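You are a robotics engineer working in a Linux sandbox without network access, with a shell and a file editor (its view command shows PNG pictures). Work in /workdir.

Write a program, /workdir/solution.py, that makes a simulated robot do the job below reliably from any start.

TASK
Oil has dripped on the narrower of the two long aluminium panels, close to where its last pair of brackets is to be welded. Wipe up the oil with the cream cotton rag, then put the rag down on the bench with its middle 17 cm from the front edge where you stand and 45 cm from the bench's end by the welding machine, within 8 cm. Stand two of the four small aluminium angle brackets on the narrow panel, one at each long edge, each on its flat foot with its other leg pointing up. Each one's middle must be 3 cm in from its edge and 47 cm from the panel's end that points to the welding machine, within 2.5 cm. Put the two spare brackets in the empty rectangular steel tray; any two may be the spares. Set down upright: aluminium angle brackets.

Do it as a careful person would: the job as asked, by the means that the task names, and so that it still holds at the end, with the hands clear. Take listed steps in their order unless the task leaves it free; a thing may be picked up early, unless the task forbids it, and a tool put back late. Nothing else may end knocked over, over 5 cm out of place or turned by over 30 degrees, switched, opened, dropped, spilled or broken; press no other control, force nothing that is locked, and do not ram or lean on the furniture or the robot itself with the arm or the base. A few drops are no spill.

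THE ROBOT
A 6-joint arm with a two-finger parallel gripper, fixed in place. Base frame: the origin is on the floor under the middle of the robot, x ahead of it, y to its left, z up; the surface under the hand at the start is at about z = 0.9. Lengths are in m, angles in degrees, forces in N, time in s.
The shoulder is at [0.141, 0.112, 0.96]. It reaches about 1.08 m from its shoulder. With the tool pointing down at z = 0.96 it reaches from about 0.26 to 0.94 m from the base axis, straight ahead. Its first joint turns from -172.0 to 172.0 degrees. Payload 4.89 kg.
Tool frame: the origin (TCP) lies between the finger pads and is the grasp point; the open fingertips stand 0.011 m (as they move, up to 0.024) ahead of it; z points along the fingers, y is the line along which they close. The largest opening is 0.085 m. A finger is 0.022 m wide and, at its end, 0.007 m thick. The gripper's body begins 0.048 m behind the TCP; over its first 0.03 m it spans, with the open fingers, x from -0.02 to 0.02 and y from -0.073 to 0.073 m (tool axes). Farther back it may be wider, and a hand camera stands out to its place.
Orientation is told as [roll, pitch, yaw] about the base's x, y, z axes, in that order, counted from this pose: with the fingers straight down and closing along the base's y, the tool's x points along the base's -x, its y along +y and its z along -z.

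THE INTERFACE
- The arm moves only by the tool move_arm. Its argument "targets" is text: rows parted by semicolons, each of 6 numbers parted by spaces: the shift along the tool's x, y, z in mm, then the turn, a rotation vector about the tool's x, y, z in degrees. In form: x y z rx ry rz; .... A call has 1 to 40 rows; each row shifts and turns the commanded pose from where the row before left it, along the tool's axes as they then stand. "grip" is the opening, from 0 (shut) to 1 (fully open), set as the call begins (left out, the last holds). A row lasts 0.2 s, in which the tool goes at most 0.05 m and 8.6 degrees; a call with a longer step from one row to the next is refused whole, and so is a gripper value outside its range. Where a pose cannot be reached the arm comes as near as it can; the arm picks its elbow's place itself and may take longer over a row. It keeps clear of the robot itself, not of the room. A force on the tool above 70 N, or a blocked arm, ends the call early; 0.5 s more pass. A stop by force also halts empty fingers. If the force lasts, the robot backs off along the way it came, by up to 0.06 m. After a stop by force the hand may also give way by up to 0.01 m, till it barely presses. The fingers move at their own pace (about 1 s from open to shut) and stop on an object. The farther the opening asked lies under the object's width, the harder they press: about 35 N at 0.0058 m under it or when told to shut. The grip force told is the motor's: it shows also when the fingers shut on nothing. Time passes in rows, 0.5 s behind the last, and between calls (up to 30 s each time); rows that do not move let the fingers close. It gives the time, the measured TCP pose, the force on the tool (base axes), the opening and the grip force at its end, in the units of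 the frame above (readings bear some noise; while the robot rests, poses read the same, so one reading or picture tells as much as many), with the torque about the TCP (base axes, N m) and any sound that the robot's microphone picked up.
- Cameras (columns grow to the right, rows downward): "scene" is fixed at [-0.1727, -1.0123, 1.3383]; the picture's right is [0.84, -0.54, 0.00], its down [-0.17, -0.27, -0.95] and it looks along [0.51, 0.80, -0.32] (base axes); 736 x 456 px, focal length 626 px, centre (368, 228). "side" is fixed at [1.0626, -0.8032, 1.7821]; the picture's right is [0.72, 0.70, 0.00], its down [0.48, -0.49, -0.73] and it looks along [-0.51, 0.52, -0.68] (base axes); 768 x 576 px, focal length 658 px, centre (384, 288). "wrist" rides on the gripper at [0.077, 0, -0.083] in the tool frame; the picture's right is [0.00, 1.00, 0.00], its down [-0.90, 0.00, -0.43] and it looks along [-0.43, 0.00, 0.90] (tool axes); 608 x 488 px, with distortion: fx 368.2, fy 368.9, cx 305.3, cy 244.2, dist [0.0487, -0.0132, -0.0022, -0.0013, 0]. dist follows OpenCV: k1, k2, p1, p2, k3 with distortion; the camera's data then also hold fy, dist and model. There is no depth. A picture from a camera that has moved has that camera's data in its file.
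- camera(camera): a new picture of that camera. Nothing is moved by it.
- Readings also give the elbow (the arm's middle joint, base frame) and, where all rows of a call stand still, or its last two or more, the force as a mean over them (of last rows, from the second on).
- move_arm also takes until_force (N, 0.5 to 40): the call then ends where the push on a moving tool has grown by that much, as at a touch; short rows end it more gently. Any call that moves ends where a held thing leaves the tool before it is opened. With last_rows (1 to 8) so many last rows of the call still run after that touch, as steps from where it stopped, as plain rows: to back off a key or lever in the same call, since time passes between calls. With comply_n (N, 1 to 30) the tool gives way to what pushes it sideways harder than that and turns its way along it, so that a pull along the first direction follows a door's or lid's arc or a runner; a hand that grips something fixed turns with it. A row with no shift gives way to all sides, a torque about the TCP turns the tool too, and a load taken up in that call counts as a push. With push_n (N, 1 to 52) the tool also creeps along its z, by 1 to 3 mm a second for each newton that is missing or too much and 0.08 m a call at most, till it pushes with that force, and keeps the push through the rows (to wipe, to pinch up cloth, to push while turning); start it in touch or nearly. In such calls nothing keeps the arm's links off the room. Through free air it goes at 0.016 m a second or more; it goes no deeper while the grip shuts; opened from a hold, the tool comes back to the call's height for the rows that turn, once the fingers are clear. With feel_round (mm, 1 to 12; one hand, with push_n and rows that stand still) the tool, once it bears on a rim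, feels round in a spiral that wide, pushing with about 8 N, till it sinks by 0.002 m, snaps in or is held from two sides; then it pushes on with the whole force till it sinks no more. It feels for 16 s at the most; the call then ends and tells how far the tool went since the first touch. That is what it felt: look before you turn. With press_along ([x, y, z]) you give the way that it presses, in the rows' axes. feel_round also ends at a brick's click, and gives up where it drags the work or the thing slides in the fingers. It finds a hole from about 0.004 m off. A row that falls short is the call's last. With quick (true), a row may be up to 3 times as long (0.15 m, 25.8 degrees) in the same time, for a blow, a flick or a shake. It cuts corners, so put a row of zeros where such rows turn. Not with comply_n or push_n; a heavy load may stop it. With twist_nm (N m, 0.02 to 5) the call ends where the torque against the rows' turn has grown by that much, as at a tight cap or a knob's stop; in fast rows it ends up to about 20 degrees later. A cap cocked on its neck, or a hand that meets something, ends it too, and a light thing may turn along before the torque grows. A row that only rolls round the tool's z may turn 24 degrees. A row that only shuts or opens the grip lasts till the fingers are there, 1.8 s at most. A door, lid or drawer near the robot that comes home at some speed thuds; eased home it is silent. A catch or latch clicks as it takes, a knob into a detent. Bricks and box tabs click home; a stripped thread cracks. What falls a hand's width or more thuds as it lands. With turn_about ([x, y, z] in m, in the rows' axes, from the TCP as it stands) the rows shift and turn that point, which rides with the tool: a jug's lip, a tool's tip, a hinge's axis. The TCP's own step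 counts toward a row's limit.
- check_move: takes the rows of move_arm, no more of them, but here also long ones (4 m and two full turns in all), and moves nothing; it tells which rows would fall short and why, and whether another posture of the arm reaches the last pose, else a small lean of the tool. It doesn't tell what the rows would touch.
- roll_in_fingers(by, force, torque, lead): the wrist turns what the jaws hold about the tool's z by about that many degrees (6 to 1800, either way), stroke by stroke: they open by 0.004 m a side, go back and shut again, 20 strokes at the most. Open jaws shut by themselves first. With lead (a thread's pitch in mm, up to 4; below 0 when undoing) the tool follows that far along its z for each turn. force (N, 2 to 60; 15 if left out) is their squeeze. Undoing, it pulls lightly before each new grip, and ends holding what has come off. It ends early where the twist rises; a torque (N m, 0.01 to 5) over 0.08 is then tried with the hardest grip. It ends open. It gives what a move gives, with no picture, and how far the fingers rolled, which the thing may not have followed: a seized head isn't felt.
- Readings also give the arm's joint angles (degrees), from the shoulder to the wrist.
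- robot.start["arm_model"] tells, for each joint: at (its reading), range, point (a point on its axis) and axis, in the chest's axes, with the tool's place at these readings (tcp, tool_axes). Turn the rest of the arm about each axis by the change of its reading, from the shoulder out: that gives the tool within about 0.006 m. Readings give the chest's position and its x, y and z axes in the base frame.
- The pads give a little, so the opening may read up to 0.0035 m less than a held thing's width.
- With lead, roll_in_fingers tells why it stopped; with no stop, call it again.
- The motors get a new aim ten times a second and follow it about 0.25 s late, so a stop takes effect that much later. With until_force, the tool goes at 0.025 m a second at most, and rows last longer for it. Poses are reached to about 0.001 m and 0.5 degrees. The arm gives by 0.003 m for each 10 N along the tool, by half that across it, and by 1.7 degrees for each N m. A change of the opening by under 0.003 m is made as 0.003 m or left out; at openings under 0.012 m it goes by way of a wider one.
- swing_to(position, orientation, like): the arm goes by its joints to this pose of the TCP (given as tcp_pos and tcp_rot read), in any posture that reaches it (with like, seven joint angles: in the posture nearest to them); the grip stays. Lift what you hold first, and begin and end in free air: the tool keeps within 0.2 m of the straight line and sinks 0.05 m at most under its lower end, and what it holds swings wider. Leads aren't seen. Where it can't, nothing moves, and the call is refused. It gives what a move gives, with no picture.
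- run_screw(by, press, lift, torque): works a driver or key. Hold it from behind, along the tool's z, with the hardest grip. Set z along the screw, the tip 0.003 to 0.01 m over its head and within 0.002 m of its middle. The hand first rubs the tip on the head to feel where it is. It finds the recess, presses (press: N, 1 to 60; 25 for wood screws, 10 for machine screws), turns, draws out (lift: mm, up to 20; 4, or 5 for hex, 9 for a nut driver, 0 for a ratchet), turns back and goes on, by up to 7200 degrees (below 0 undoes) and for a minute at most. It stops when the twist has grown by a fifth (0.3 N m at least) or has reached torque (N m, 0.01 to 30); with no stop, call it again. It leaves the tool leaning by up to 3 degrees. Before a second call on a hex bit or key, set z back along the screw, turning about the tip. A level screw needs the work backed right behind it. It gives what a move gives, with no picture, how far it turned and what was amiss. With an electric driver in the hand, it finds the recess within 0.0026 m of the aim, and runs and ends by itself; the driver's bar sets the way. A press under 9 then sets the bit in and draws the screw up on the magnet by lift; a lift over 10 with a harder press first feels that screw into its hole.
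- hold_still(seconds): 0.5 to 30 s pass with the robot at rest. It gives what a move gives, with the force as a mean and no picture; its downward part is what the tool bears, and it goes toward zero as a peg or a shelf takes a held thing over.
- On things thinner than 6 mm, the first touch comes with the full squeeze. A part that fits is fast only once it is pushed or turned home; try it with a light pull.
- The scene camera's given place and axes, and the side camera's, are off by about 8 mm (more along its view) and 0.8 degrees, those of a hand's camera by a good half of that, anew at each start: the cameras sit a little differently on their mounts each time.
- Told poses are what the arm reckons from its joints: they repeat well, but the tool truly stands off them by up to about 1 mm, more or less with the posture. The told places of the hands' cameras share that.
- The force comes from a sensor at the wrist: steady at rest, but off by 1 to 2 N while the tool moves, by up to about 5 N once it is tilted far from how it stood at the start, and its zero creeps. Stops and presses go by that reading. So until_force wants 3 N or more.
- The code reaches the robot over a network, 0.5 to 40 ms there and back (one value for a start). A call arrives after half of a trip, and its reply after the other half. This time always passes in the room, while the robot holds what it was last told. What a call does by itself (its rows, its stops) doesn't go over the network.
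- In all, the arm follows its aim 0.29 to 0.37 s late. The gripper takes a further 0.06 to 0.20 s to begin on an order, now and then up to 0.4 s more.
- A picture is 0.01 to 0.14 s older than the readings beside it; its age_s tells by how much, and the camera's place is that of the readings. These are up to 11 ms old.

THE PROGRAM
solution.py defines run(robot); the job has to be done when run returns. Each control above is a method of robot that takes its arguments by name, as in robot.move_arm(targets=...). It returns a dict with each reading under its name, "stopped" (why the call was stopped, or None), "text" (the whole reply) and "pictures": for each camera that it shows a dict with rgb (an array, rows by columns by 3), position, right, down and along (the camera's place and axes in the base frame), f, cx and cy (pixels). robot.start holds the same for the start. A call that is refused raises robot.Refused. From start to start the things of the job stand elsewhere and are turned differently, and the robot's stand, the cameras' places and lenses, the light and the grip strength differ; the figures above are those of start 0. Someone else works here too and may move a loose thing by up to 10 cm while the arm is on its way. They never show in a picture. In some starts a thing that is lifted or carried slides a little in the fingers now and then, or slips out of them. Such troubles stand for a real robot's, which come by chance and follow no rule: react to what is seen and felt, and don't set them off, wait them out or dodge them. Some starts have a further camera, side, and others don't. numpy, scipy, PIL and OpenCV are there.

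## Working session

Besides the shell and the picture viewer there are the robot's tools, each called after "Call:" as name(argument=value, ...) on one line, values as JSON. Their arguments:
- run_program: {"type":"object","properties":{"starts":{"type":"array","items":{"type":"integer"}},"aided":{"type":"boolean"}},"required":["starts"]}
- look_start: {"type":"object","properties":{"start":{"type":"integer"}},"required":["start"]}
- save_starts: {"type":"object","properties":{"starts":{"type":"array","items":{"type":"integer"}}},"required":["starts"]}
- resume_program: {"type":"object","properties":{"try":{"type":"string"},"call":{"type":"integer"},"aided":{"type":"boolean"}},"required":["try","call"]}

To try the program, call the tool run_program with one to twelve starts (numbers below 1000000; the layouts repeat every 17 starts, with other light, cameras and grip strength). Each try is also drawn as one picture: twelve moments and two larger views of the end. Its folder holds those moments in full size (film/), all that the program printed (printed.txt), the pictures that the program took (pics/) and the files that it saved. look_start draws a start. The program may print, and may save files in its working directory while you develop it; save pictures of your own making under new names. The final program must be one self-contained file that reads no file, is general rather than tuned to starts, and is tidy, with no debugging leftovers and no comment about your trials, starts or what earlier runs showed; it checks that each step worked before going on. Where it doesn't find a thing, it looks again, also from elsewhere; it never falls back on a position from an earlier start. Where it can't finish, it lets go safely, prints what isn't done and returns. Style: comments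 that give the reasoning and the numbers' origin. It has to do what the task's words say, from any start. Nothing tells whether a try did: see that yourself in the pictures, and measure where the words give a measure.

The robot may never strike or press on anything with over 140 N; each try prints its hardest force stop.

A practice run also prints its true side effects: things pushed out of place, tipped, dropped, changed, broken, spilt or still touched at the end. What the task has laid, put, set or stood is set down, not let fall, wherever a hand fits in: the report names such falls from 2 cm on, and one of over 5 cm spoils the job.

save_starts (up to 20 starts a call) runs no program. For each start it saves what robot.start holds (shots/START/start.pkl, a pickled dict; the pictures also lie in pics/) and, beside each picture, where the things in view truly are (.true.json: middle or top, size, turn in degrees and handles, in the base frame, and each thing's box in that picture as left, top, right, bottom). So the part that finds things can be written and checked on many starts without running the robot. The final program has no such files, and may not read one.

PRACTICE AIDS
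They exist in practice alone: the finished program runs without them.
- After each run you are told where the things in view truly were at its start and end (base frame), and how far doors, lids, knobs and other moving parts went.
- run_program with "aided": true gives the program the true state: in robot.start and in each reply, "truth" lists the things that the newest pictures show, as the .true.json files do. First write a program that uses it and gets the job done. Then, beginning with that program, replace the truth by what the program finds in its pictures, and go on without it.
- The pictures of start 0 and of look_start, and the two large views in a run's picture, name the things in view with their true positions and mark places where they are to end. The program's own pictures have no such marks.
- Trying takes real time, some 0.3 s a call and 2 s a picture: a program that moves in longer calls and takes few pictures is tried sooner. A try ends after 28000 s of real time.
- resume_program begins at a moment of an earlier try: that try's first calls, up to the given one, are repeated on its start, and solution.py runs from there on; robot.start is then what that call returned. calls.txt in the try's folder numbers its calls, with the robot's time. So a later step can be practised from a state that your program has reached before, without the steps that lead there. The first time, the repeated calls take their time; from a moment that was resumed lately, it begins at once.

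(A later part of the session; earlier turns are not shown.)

View /workdir/pics/a.jpg

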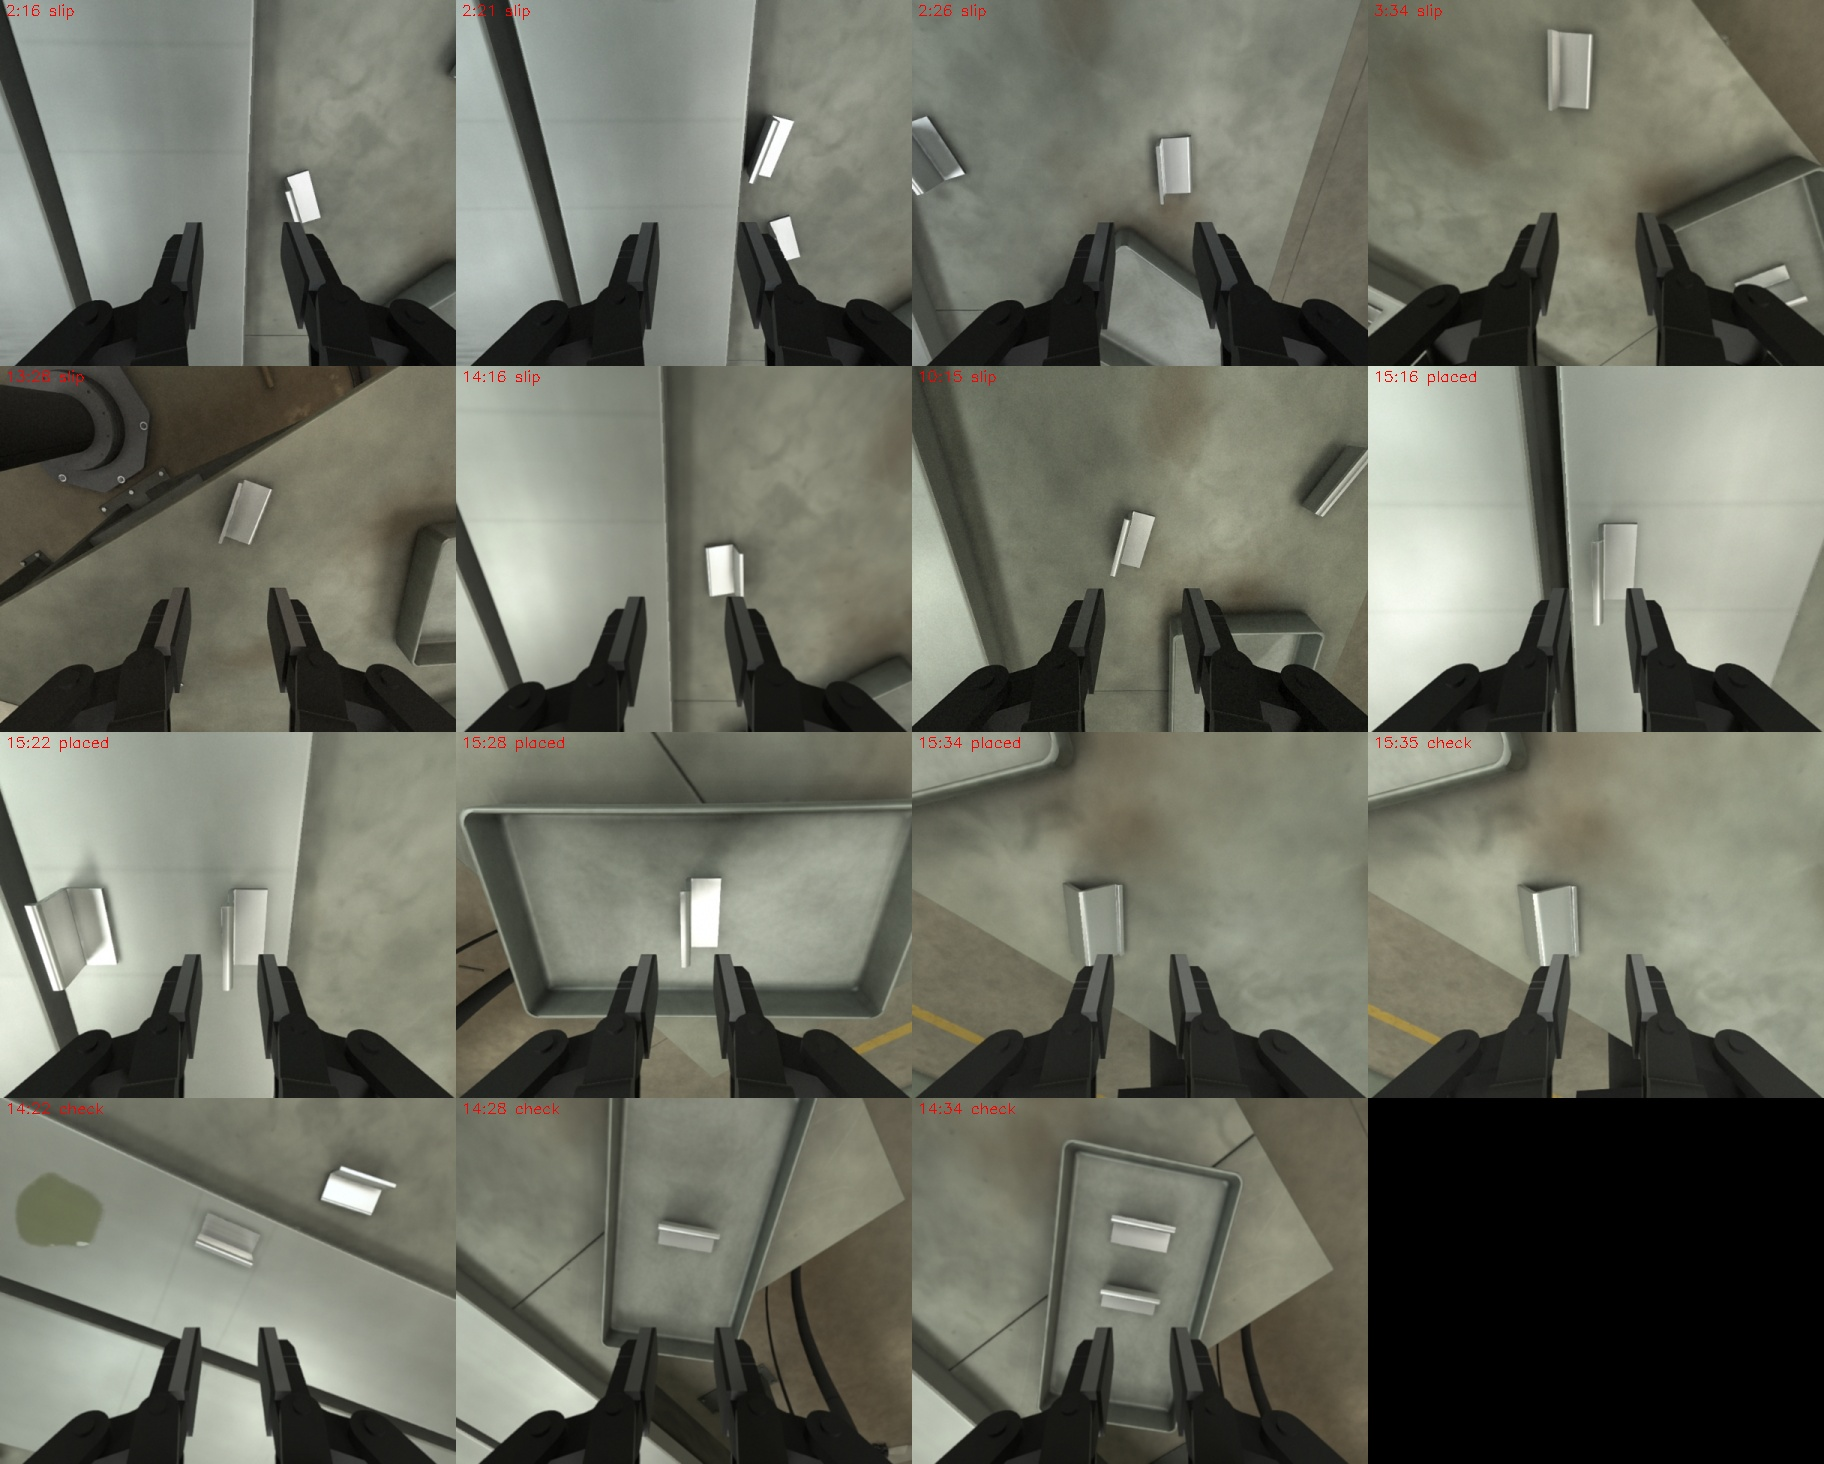

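```bash
cd /workdir; mkdir -p src; cat > src/10_view.py <<'E'
# ---------------------------------------------------------------- pictures

class View:
    """One picture of the hand camera, with the geometry to measure in it."""

    def __init__(self, picture, gap, mount=np.zeros(6)):
        self.rgb = np.asarray(picture["rgb"]).astype(np.float32)
        self.told_place = np.array(picture["position"], float)
        self.told_axes = np.array([picture[k] for k in ("right", "down", "along")], float)
        self.K = np.array([[picture["f"], 0, picture["cx"]],
                           [0, picture.get("fy", picture["f"]), picture["cy"]], [0, 0, 1.0]])
        self.dist = np.array(picture.get("dist", np.zeros(5)), float)
        self.set_mount(mount)
        self.free = self._free_of_fingers(gap)
        # The logarithm makes a contrast independent of the light's strength.
        self.tone = np.log(self.rgb.mean(2) + 25)
        smooth = cv2.GaussianBlur(self.tone, (0, 0), 0.9)
        self.slope = np.dstack([cv2.Sobel(smooth, cv2.CV_32F, *d) / 8 for d in ((1, 0), (0, 1))])
        self.slope *= self.free[..., None]

    def set_mount(self, mount):
        """Corrects the told pose by a shift and a turn, both in the camera's axes."""
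        self.place = self.told_place + mount[:3] @ self.told_axes
        self.axes = Rotation.from_rotvec(mount[3:]).as_matrix() @ self.told_axes

    def _pixels(self, q):
        depth = np.maximum(q[..., 2], 1e-3)
        # Far outside the picture the lens polynomial would fold back into it.
        x, y = np.clip(q[..., 0] / depth, -1.4, 1.4), np.clip(q[..., 1] / depth, -1.4, 1.4)
        k1, k2, p1, p2, k3 = self.dist
        r = x * x + y * y
        gain = 1 + r * (k1 + r * (k2 + r * k3))
        return np.stack([(x * gain + 2 * p1 * x * y + p2 * (r + 2 * x * x)) * self.K[0, 0] + self.K[0, 2],
                         (y * gain + 2 * p2 * x * y + p1 * (r + 2 * y * y)) * self.K[1, 1] + self.K[1, 2]], -1)

    def _free_of_fingers(self, gap):
        """Mask of the pixels that the gripper cannot cover at this opening."""
        free = np.ones(self.rgb.shape[:2], np.uint8)
        # Rows: z along the tool, then the finger's half width and its thickness there.
        tip = fingertip(gap) + 0.004
        sections = [(tip, 0.015, 0.013), (tip - 0.012, 0.016, 0.019), (tip - 0.04, 0.02, 0.026),
                    (tip - 0.055, 0.024, 0.075)]
        for side in (-1, 1):
            for pair in zip(sections, sections[1:]):
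                corners = np.array([(x, side * (gap / 2 + y), z) for z, half, thick in pair
                                    for x in (-half, half) for y in (-0.004, thick)])
                outline = self._pixels((corners - CAMERA_AT) @ CAMERA_AXES.T)
                cv2.fillConvexPoly(free, cv2.convexHull(outline.astype(np.int32)), 0)
        free[int(0.9 * len(free)):] = 0
        free[:2] = free[:, :2] = free[:, -2:] = 0
        return free.astype(np.float32)

    def project(self, points):
        return self._pixels((np.asarray(points) - self.place) @ self.axes.T)

    def rays(self, pixels):
        """Directions of these pixels in the camera's axes."""
        flat = cv2.undistortPoints(np.asarray(pixels, float).reshape(-1, 1, 2), self.K, self.dist)
        return np.c_[flat.reshape(-1, 2), np.ones(len(flat))]

    def on_level(self, rays, z):
        along = rays @ self.axes
        return self.place + along * ((z - self.place[2]) / along[:, 2])[:, None]

    def sees(self, point):
        return sample(self.free, self.project([point]))[0] > 0.99

    def plan(self, grid, z, layer):
        """The layer as it would look from straight above if all lay at height z; NaN where unseen."""
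        at = self.project(grid.points(z)).astype(np.float32)
        image = cv2.remap(layer, at, None, cv2.INTER_LINEAR)
        image[cv2.remap(self.free, at, None, cv2.INTER_LINEAR) < 0.99] = np.nan
        return image


def sample(image, at):
    """Values of the image at any array of pixel positions, 0 outside of it."""
    flat = at.reshape(-1, 2).astype(np.float32)
    # OpenCV takes the positions as a picture, whose sides must stay short.
    padded = np.zeros((-(-len(flat) // 1024), 1024, 2), np.float32)
    padded.reshape(-1, 2)[:len(flat)] = flat
    values = cv2.remap(image, padded, None, cv2.INTER_LINEAR)
    return values.reshape((-1,) + image.shape[2:])[:len(flat)].reshape(at.shape[:-1] + image.shape[2:])


class Frame:
    """Level axes: u and v from an origin in the base frame. They may be left-handed."""

    def __init__(self, origin=(0, 0), axes=np.eye(2)):
        self.origin, self.axes = np.array(origin, float), np.array(axes, float)

    def world(self, u, v, z):
        u, v, z = np.broadcast_arrays(u, v, z)
        xy = self.origin + np.stack([u, v], -1) @ self.axes
        return np.concatenate([xy, z[..., None]], -1)

    def local(self, point):
        return (np.asarray(point)[..., :2] - self.origin) @ self.axes.T

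    @property
    def yaw(self):
        return np.degrees(np.arctan2(self.axes[0, 1], self.axes[0, 0]))


class Grid:
    """A raster in a frame: columns run along u, rows along v."""

    def __init__(self, frame, u_range, v_range, cell):
        self.frame, self.cell = frame, cell
        self.u, self.v = np.arange(*u_range, cell), np.arange(*v_range, cell)

    def points(self, z):
        return self.frame.world(self.u[None, :], self.v[:, None], z)

    def point(self, column, row, z):
        return self.frame.world(self.u[0] + column * self.cell, self.v[0] + row * self.cell, z)


def blur(image, sigma):
    """Gaussian blur that leaves unseen (NaN) cells out."""
    seen = np.isfinite(image).astype(np.float32)
    total = cv2.GaussianBlur(np.nan_to_num(image), (0, 0), sigma)
    return np.where(seen > 0, total / np.maximum(cv2.GaussianBlur(seen, (0, 0), sigma), 1e-6), np.nan)


def calibrate_mount(views, level):
    """Finds how the hand camera sits on its mount.

    The bench's stains have to fall on the same spots of its top in all pictures. Patches are
    matched between overlapping pictures, and the shift and turn that make them agree are fitted.
    """
    grid = Grid(Frame(), (-0.5, 1.1), (-1.1, 1.1), 0.002)
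    half, reach = 14, 10  # cells: the patch's half size, and how far the mount's error can shift it
    plans = []
    for view in views:
        tone = view.plan(grid, level, view.tone)
        plans.append(blur(tone, 1.0) - blur(tone, 6.0))
    pairs = []
    for i, j in itertools.combinations(range(len(views)), 2):
        both = np.isfinite(plans[i] + plans[j]).astype(np.uint8)
        inside = cv2.erode(both, np.ones((2 * (half + reach) + 1,) * 2, np.uint8), borderValue=0)
        here, there = [], []
        for row, col in 16 * np.argwhere(inside[::16, ::16]):
            patch = plans[i][row - half:row + half + 1, col - half:col + half + 1]
            wide = half + reach
            match = cv2.matchTemplate(plans[j][row - wide:row + wide + 1, col - wide:col + wide + 1],
                                      patch, cv2.TM_CCOEFF_NORMED)
            r, c = np.unravel_index(match.argmax(), match.shape)
            # Strong contrasts are edges of things that stand above the bench.
            if match[r, c] < 0.6 or patch.std() > 0.04 or not 0 < min(r, c) <= max(r, c) < 2 * reach:
                continue
            here.append(grid.point(col, row, level))
            there.append(grid.point(col - reach + summit(match[r], c), row - reach + summit(match[:, c], r), level))
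        if here:
            pairs.append([(views[k], views[k].rays(views[k].project(p))) for k, p in ((i, here), (j, there))])

    def misfit(scaled):
        for view in views:
            view.set_mount(scaled * MOUNT_ERROR)
        gaps = [(a.on_level(ra, level) - b.on_level(rb, level))[:, :2].ravel() / 0.001 for (a, ra), (b, rb) in pairs]
        return np.concatenate(gaps + [scaled])

    best = least_squares(misfit, np.zeros(6), loss="soft_l1").x
    best = least_squares(misfit, best, loss="cauchy").x
    misfit(best)
    return best * MOUNT_ERROR


def summit(values, i):
    """Position of the peak at index i, between the samples."""
    if not 0 < i < len(values) - 1:
        return float(i)
    left, middle, right = values[i - 1:i + 2]
    return i + float(np.clip(0.5 * (right - left) / max(2 * middle - left - right, 1e-9), -0.5, 0.5))
E
cat > src/00_head.py <<'E'
"""Wipes the oil off the narrow panel, puts the rag away and sets out the four angle brackets."""
import itertools

import cv2
import numpy as np
from scipy import ndimage
from scipy.optimize import least_squares, minimize
from scipy.spatial.transform import Rotation

CAMERA_AT = np.array([0.077, 0.0, -0.083])
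CAMERA_AXES = np.array([[0, 1, 0], [-0.9025, 0, -0.4308], [-0.4308, 0, 0.9025]])
MOUNT_ERROR = np.array([0.005] * 3 + [np.radians(0.5)] * 3)
BASE_AXIS = np.array([0.06, 0.0])
BENCH_Z = 0.9


def fingertip(gap):
    """How far the fingertips stand ahead of the TCP: they swing on an arc as they close."""
    return 0.024 - 0.013 * (gap / 0.085) ** 3


E
cat > dev/lib.py <<'E'
import glob,pickle,cv2,numpy as np,sys,time
exec(''.join(open(f).read() for f in sorted(glob.glob('/workdir/src/*.py'))))
DIRS=sorted(glob.glob('/workdir/runs/00[67]_start*'),key=lambda d:int(d.split('start')[-1]))
def load(d,mount=np.zeros(6),labels=None):
    L=pickle.load(open(d+'/data.pkl','rb')); out=[]
    for i,e in enumerate(L):
        if labels and e['label'] not in labels: continue
        p=dict(e['cam']); p['rgb']=cv2.imdecode(e['png'],1)[:,:,::-1]
        v=View(p,e['gap'],mount); v.label=e['label']; v.truth=e.get('truth') or []; v.i=i; v.e=e; out.append(v)
    return out
def true_frame(d):
    s=int(d.split('start')[-1])%17
    import json
    for f in glob.glob(f'/workdir/shots/{s}/pics/*.true.json'):
        for t in json.load(open(f))['things']:
            if 'narrow' in t['name']:
                A=np.array([[1,1],[1,-1]])/2**.5
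                return Frame(np.array(t['centre'][:2])-1.5*A[0]-0.0755*A[1],A)
def bgr(x): return np.nan_to_num(x)[...,::-1].clip(0,255).astype(np.uint8).copy()
def tile(ims,cols):
    h=max(i.shape[0] for i in ims);w=max(i.shape[1] for i in ims)
    ims=[np.pad(i,((0,h-i.shape[0]),(0,w-i.shape[1]),(0,0))) for i in ims]
    while len(ims)%cols: ims.append(ims[0]*0)
    return np.vstack([np.hstack(ims[i:i+cols]) for i in range(0,len(ims),cols)])
E
cat > dev/t_cal.py <<'E'
from lib import *
M={};ims=[]
for d in DIRS:
    V=load(d)
    t=time.time(); m=calibrate_mount([v for v in V if v.label=='arc'],0.9); t=time.time()-t
    V=load(d); m2=calibrate_mount([v for v in V if v.label in('arc','end','rag','panel','strip')],0.9)
    print(d[-8:],(m[:3]*1000).round(1),np.degrees(m[3:]).round(2),'|',(m2[:3]*1000).round(1),np.degrees(m2[3:]).round(2),round(t,1),V[0].K[0,0],V[0].rgb.shape)
    M[d]=(m,m2)
    if len(ims)<12:
      for k in (0,13,14):
        im=bgr(V[k].rgb*1.5+20); cs,_=cv2.findContours(V[k].free.astype(np.uint8),cv2.RETR_LIST,cv2.CHAIN_APPROX_NONE); cv2.drawContours(im,cs,-1,(0,0,255)); ims.append(im[244:])
pickle.dump(M,open('mounts.pkl','wb')); cv2.imwrite('../pics/a.jpg',tile(ims,3))
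E
cd dev; python3 t_cal.py
```

```text
6_start1 [ 3.2 -4.   0.2] [0.16 0.01 0.67] | [-0.3 -1.7 -1.6] [ 0.16 -0.01  0.35] 0.5 368.2 (488, 608, 3)
7_start2 [ -4.5 -55.6  37.2] [-0.06 -0.1  -0.08] | [-6.  -7.   5.3] [-0.13 -0.26 -0.09] 0.5 368.2 (488, 608, 3)
7_start3 [  1.4 -47.1  34. ] [-0.05  0.23 -0.04] | [1.1 5.1 1.1] [-0.36  0.19 -0.08] 0.4 368.2 (488, 608, 3)
7_start4 [-4.000e-01 -4.979e+02  3.430e+02] [-0.53  0.98  0.08] | [-10.4  -0.4  -0.8] [ 0.33  0.41 -0.08] 0.4 368.2 (488, 608, 3)
7_start5 [-47.8 -29.5  15.4] [ 0.41  1.87 -6.53] | [-5.  -0.   0.6] [ 0.15 -0.4  -0.43] 0.4 368.2 (488, 608, 3)
6_start6 [ -0.6 -48.3  38. ] [ 0.24 -0.02 -0.12] | [-2.7 -0.7  6.2] [ 0.17 -0.19 -0.16] 0.4 368.2 (488, 608, 3)
7_start7 [-3.1  0.2  0.1] [ 0.04  0.36 -1.04] | [ 0.7 -0.9  1.2] [ 0.    0.12 -0.46] 0.4 368.2 (488, 608, 3)
6_start8 [  -1.8 -107.2   71. ] [-0.09  0.08  0.07] | [-3.4  3.3 -5.9] [-0.08  0.01  0.02] 0.4 368.2 (488, 608, 3)
7_start9 [   3.4 -328.5  228.3] [-1.33  0.45 -0.33] | [  5.4   3.1 -11. ] [-0.11  0.17 -0.16] 0.4 368.2 (488, 608, 3)
_start10 [ 1.4 -0.1  0.2] [-0.14 -0.11  0.13] | [ 0.9 -3.2  2.4] [-0.14 -0.15  0.12] 0.4 368.2 (488, 608, 3)
_start11 [ 19.1 -48.   32. ] [-0.45 -0.76  3.1 ] | [-4.2 -1.8  1.6] [-0.59  0.06 -0.02] 0.4 368.2 (488, 608, 3)
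_start12 [-0.8 -1.2 -6.3] [-0.15 -0.32  0.18] | [-5.4 -4.9 -1.9] [-0.32 -0.34 -0.27] 0.5 368.2 (488, 608, 3)
_start13 [  -1.5 -203.4  143.8] [-0.44 -0.87  0.21] | [-3.6 -5.4  6.5] [-0.19 -0.93  0.09] 0.4 368.2 (488, 608, 3)
_start14 [ 0.1 -4.3  0.7] [ 0.97  0.13 -0.08] | [ 0.1 -7.2  3.1] [ 0.92 -0.02  0.04] 0.4 368.2 (488, 608, 3)
_start15 [ -1.5 -46.9  31.8] [-0.07  0.52 -0.51] | [ 1.  -2.7  1.5] [-0.11  0.35 -0.13] 0.4 368.2 (488, 608, 3)
```

View /workdir/pics/a.jpg

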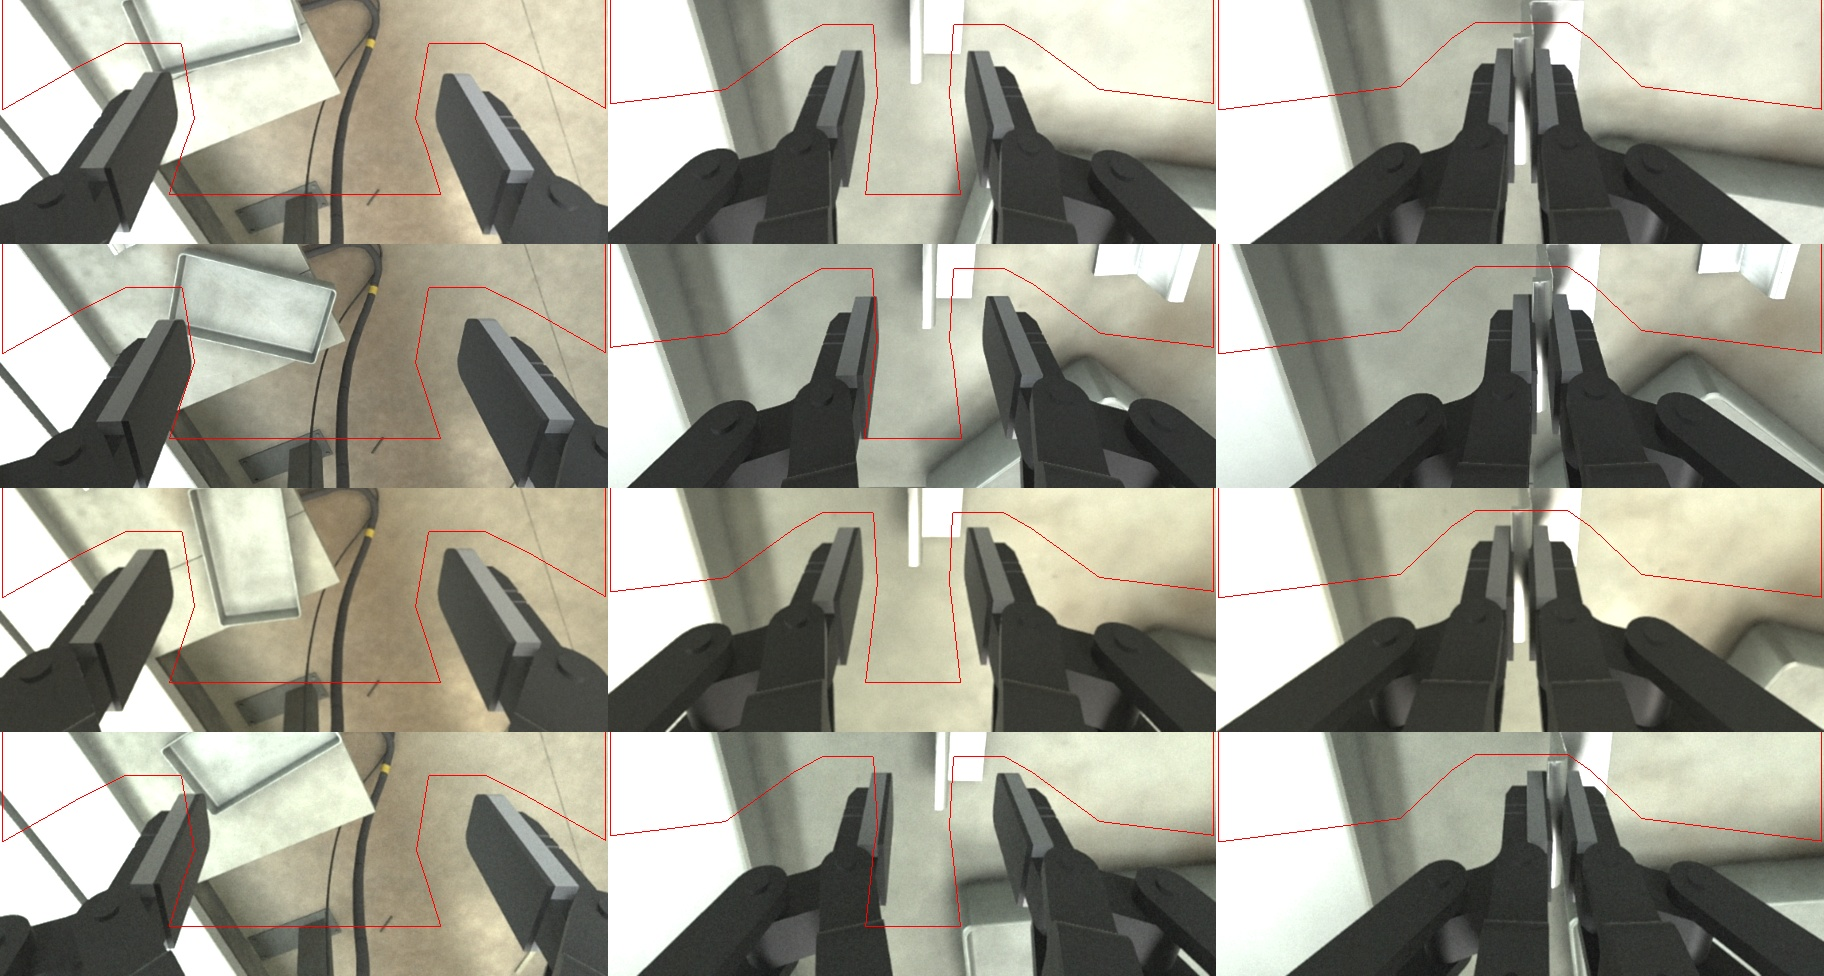

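```bash
cd /workdir; python3 - <<'E'
s=open('src/10_view.py').read()
s=s.replace('def __init__(self, picture, gap, mount=np.zeros(6)):\n        self.rgb','def __init__(self, picture, gap, mount=None):\n        self.picture, self.gap = picture, gap\n        self.rgb')
s=s.replace('''        self.set_mount(mount)
        self.free = self._free_of_fingers(gap)
''','''        self.set_mount(np.zeros(6) if mount is None else mount)
        self.free = self._free_of_fingers(0.011 if mount is None else 0.003)
''')
s=s.replace('''        self.place = self.told_place + mount[:3] @ self.told_axes
        self.axes = Rotation.from_rotvec(mount[3:]).as_matrix() @ self.told_axes
''','''        self.shift, self.turn = mount[:3], Rotation.from_rotvec(mount[3:]).as_matrix()
        self.place = self.told_place + self.shift @ self.told_axes
        self.axes = self.turn @ self.told_axes
''')
a=s.index('    def _free_of_fingers');b=s.index('        free[int(0.9')
s=s[:a]+'''    def _free_of_fingers(self, margin):
        """Mask of the pixels that the gripper cannot cover at this opening."""
        free = np.ones(self.rgb.shape[:2], np.uint8)
        # Sections of a finger: z along the tool, its half width and its thickness there.
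        tip = fingertip(self.gap)
        sections = [(tip + margin / 2, 0.011, 0.007), (tip - 0.01, 0.012, 0.015), (tip - 0.04, 0.014, 0.022),
                    (tip - 0.055, 0.016, 0.06)]
        for side in (-1, 1):
            for pair in zip(sections, sections[1:]):
                corners = np.array([(sign * (half + margin), side * (self.gap / 2 + y), z) for z, half, thick in pair
                                    for sign in (-1, 1) for y in (-margin, thick + margin)])
                outline = self._pixels(((corners - CAMERA_AT) @ CAMERA_AXES.T - self.shift) @ self.turn.T)
                cv2.fillConvexPoly(free, cv2.convexHull(outline.astype(np.int32)), 0)
'''+s[b:]
a=s.index('    def misfit(scaled)');b=s.index('def summit')
s=s[:a]+'''    def misfit(scaled, tolerance):
        for view in views:
            view.set_mount(scaled * MOUNT_ERROR)
        gaps = np.concatenate([(a.on_level(ra, level) - b.on_level(rb, level))[:, :2] for (a, ra), (b, rb) in pairs])
        # False matches count for no more than a gap of the tolerance.
        gaps /= np.sqrt(1 + (gaps ** 2).sum(1, keepdims=True) / tolerance ** 2)
        return np.r_[gaps.ravel() / 0.001, scaled]

    best = np.zeros(6)
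    for tolerance in (0.008, 0.003, 0.0015) if pairs else ():
        best = least_squares(misfit, best, args=(tolerance,)).x
    return best * MOUNT_ERROR


'''+s[b:]
s=s.replace("half, reach = 14, 10","half, reach = 14, 12")
open('src/10_view.py','w').write(s)
E
sed -i 's/mount=np.zeros(6),labels/mount=None,labels/' dev/lib.py
cat > dev/t_cal.py <<'E'
from lib import *
M={};ims=[]
for d in DIRS:
    V=load(d); m=calibrate_mount([v for v in V if v.label in('arc','end','rag','panel')],0.9)
    V=load(d); m2=calibrate_mount([v for v in V if v.label in('arc','end','rag','panel','strip','hover')],0.9)
    print(d[-8:],(m[:3]*1000).round(1),np.degrees(m[3:]).round(2),'|',(m2[:3]*1000).round(1),np.degrees(m2[3:]).round(2))
    M[d]=(m,m2); V=load(d,m2)
    for k in (13,):
        im=bgr(V[k].rgb*1.5+20); cs,_=cv2.findContours(V[k].free.astype(np.uint8),cv2.RETR_LIST,cv2.CHAIN_APPROX_NONE); cv2.drawContours(im,cs,-1,(0,0,255)); ims.append(im[264:,120:-120])
pickle.dump(M,open('mounts.pkl','wb')); cv2.imwrite('../pics/a.jpg',tile(ims,5))
ims=[]
for d in DIRS[2:6]:
    V=load(d,None,['arc']); g=Grid(true_frame(d),(-0.8,1.1),(-0.5,0.45),0.002)
    ims.append(bgr(np.nanmedian([v.plan(g,0.9,v.rgb) for v in V],0)))
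cv2.imwrite('../pics/b.jpg',tile(ims,2))
E
cd dev; python3 t_cal.py 2>&1 | grep -v -i warn
```

```text
  ims.append(bgr(np.nanmedian([v.plan(g,0.9,v.rgb) for v in V],0)))
6_start1 [-0.  -1.7 -1.5] [0.17 0.01 0.35] | [-0.3 -1.6 -1.6] [ 0.17 -0.02  0.35]
7_start2 [ 2.1 -7.2 11.2] [-0.74 -0.11  0.56] | [-4.9 -7.2  6. ] [-0.17 -0.22 -0.  ]
7_start3 [0.5 3.9 0.9] [-0.23  0.19 -0.13] | [1.2 5.1 1.2] [-0.36  0.19 -0.07]
7_start4 [-9.7 -2.4  0.8] [ 0.32  0.56 -0.14] | [-10.5  -0.4  -1.1] [ 0.37  0.41 -0.09]
7_start5 [-4.8 -0.8  0.9] [ 0.23 -0.33 -0.46] | [-4.5  2.6  0.7] [-0.03 -0.42 -0.36]
6_start6 [-2.1 -0.2  6.4] [ 0.12 -0.15 -0.13] | [-2.5 -0.7  6.4] [ 0.17 -0.17 -0.16]
7_start7 [ 1.9 -0.9  2. ] [-0.07  0.17 -0.38] | [ 0.7 -0.6  1.1] [-0.    0.12 -0.45]
6_start8 [-3.4  3.1 -5.9] [-0.05  0.02  0.02] | [-3.5  3.1 -5.9] [-0.05  0.01  0.02]
7_start9 [ 4.5  0.6 -9.9] [ 0.01  0.39 -0.44] | [  5.4   3.3 -10.8] [-0.14  0.19 -0.17]
_start10 [ 2.1 -3.5  3.2] [-0.21 -0.12  0.21] | [ 0.5 -3.   2.3] [-0.13 -0.17  0.1 ]
_start11 [-2.3 -1.8  2.9] [-0.72  0.16  0.09] | [-4.7 -1.4  1.4] [-0.57  0.03 -0.05]
_start12 [-7.4 -8.4 -0.4] [-0.19  0.07 -0.83] | [-5.5 -5.2 -1.4] [-0.34 -0.24 -0.37]
_start13 [ -3.3 -10.1  10.1] [-0.14 -0.63 -0.13] | [-2.8 -6.6  8.1] [-0.22 -0.89  0.13]
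_start14 [-0.3 -7.6  2.9] [ 0.98 -0.02  0.01] | [-0.2 -6.9  3. ] [ 0.92 -0.04  0.04]
_start15 [-0.8 -5.9  1.6] [ 0.13  0.49 -0.4 ] | [ 0.5 -3.   1.3] [-0.05  0.36 -0.18]
```

View /workdir/pics/a.jpg

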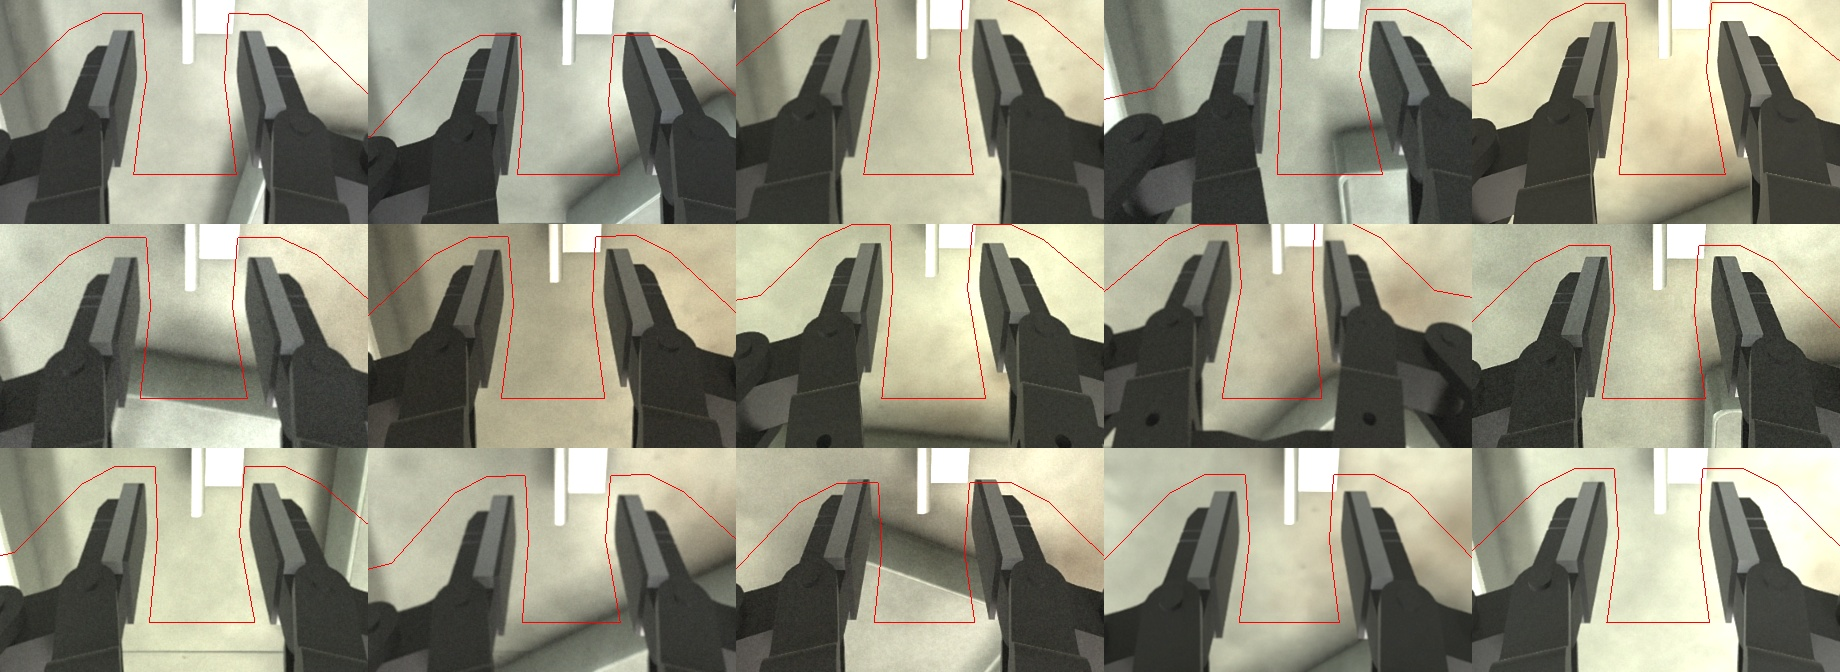

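View /workdir/pics/b.jpg

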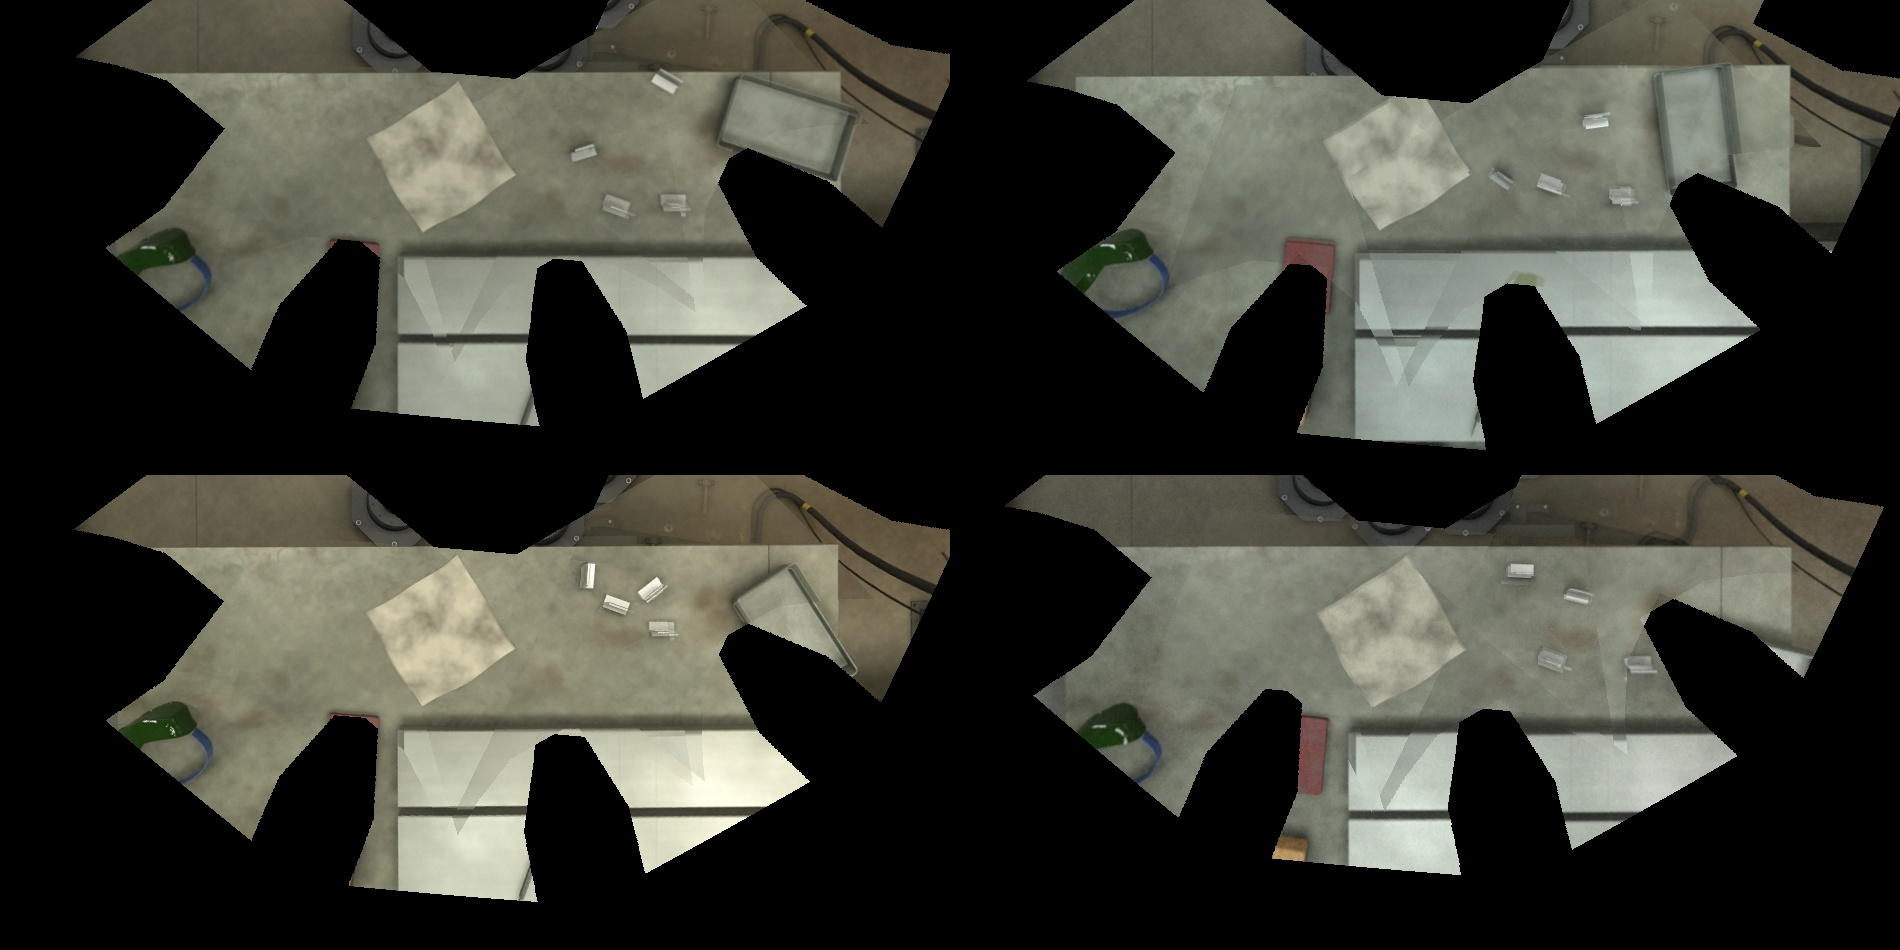

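```bash
cd /workdir/dev; cat > t_geo.py <<'E'
from lib import *
M=pickle.load(open('mounts.pkl','rb')); ims=[]
for s,k in [(1,13),(8,25),(8,30),(1,22),(15,22),(15,34),(3,34),(8,26)]:
    d=[x for x in DIRS if x.endswith('start%d'%s)][0]
    v=load(d,M[d][1])[k]
    bs=[t for t in v.truth if 'bracket' in t['name']]
    bs.sort(key=lambda t:np.linalg.norm(np.array(t['centre'])-v.e['p']))
    b=bs[1] if k==22 and len(bs)>1 else bs[0]
    c=v.project(b['centre']).astype(int); x0,y0=np.clip(c-75,0,[608-150,488-150])
    im=cv2.resize(bgr(v.rgb)[y0:y0+150,x0:x0+150],None,fx=3,fy=3,interpolation=cv2.INTER_CUBIC)
    if b['tilt']==0:
        F=Frame(b['centre'][:2],[[np.cos(np.radians(b['yaw'])),np.sin(np.radians(b['yaw']))],[-np.sin(np.radians(b['yaw'])),np.cos(np.radians(b['yaw']))]])
        for x in(-.025,.025):
          for y in (-.0125,.0125):
            for z in b['foot_top_z']:
                p=(v.project(F.world(x,y,z))-[x0,y0]+0.5)*3-0.5; cv2.circle(im,tuple(p.round().astype(int)),2,(0,0,255),-1)
    ims.append(im)
cv2.imwrite('../pics/a.png',tile(ims,4))
E
python3 t_geo.py
```

```text
(no output)
```

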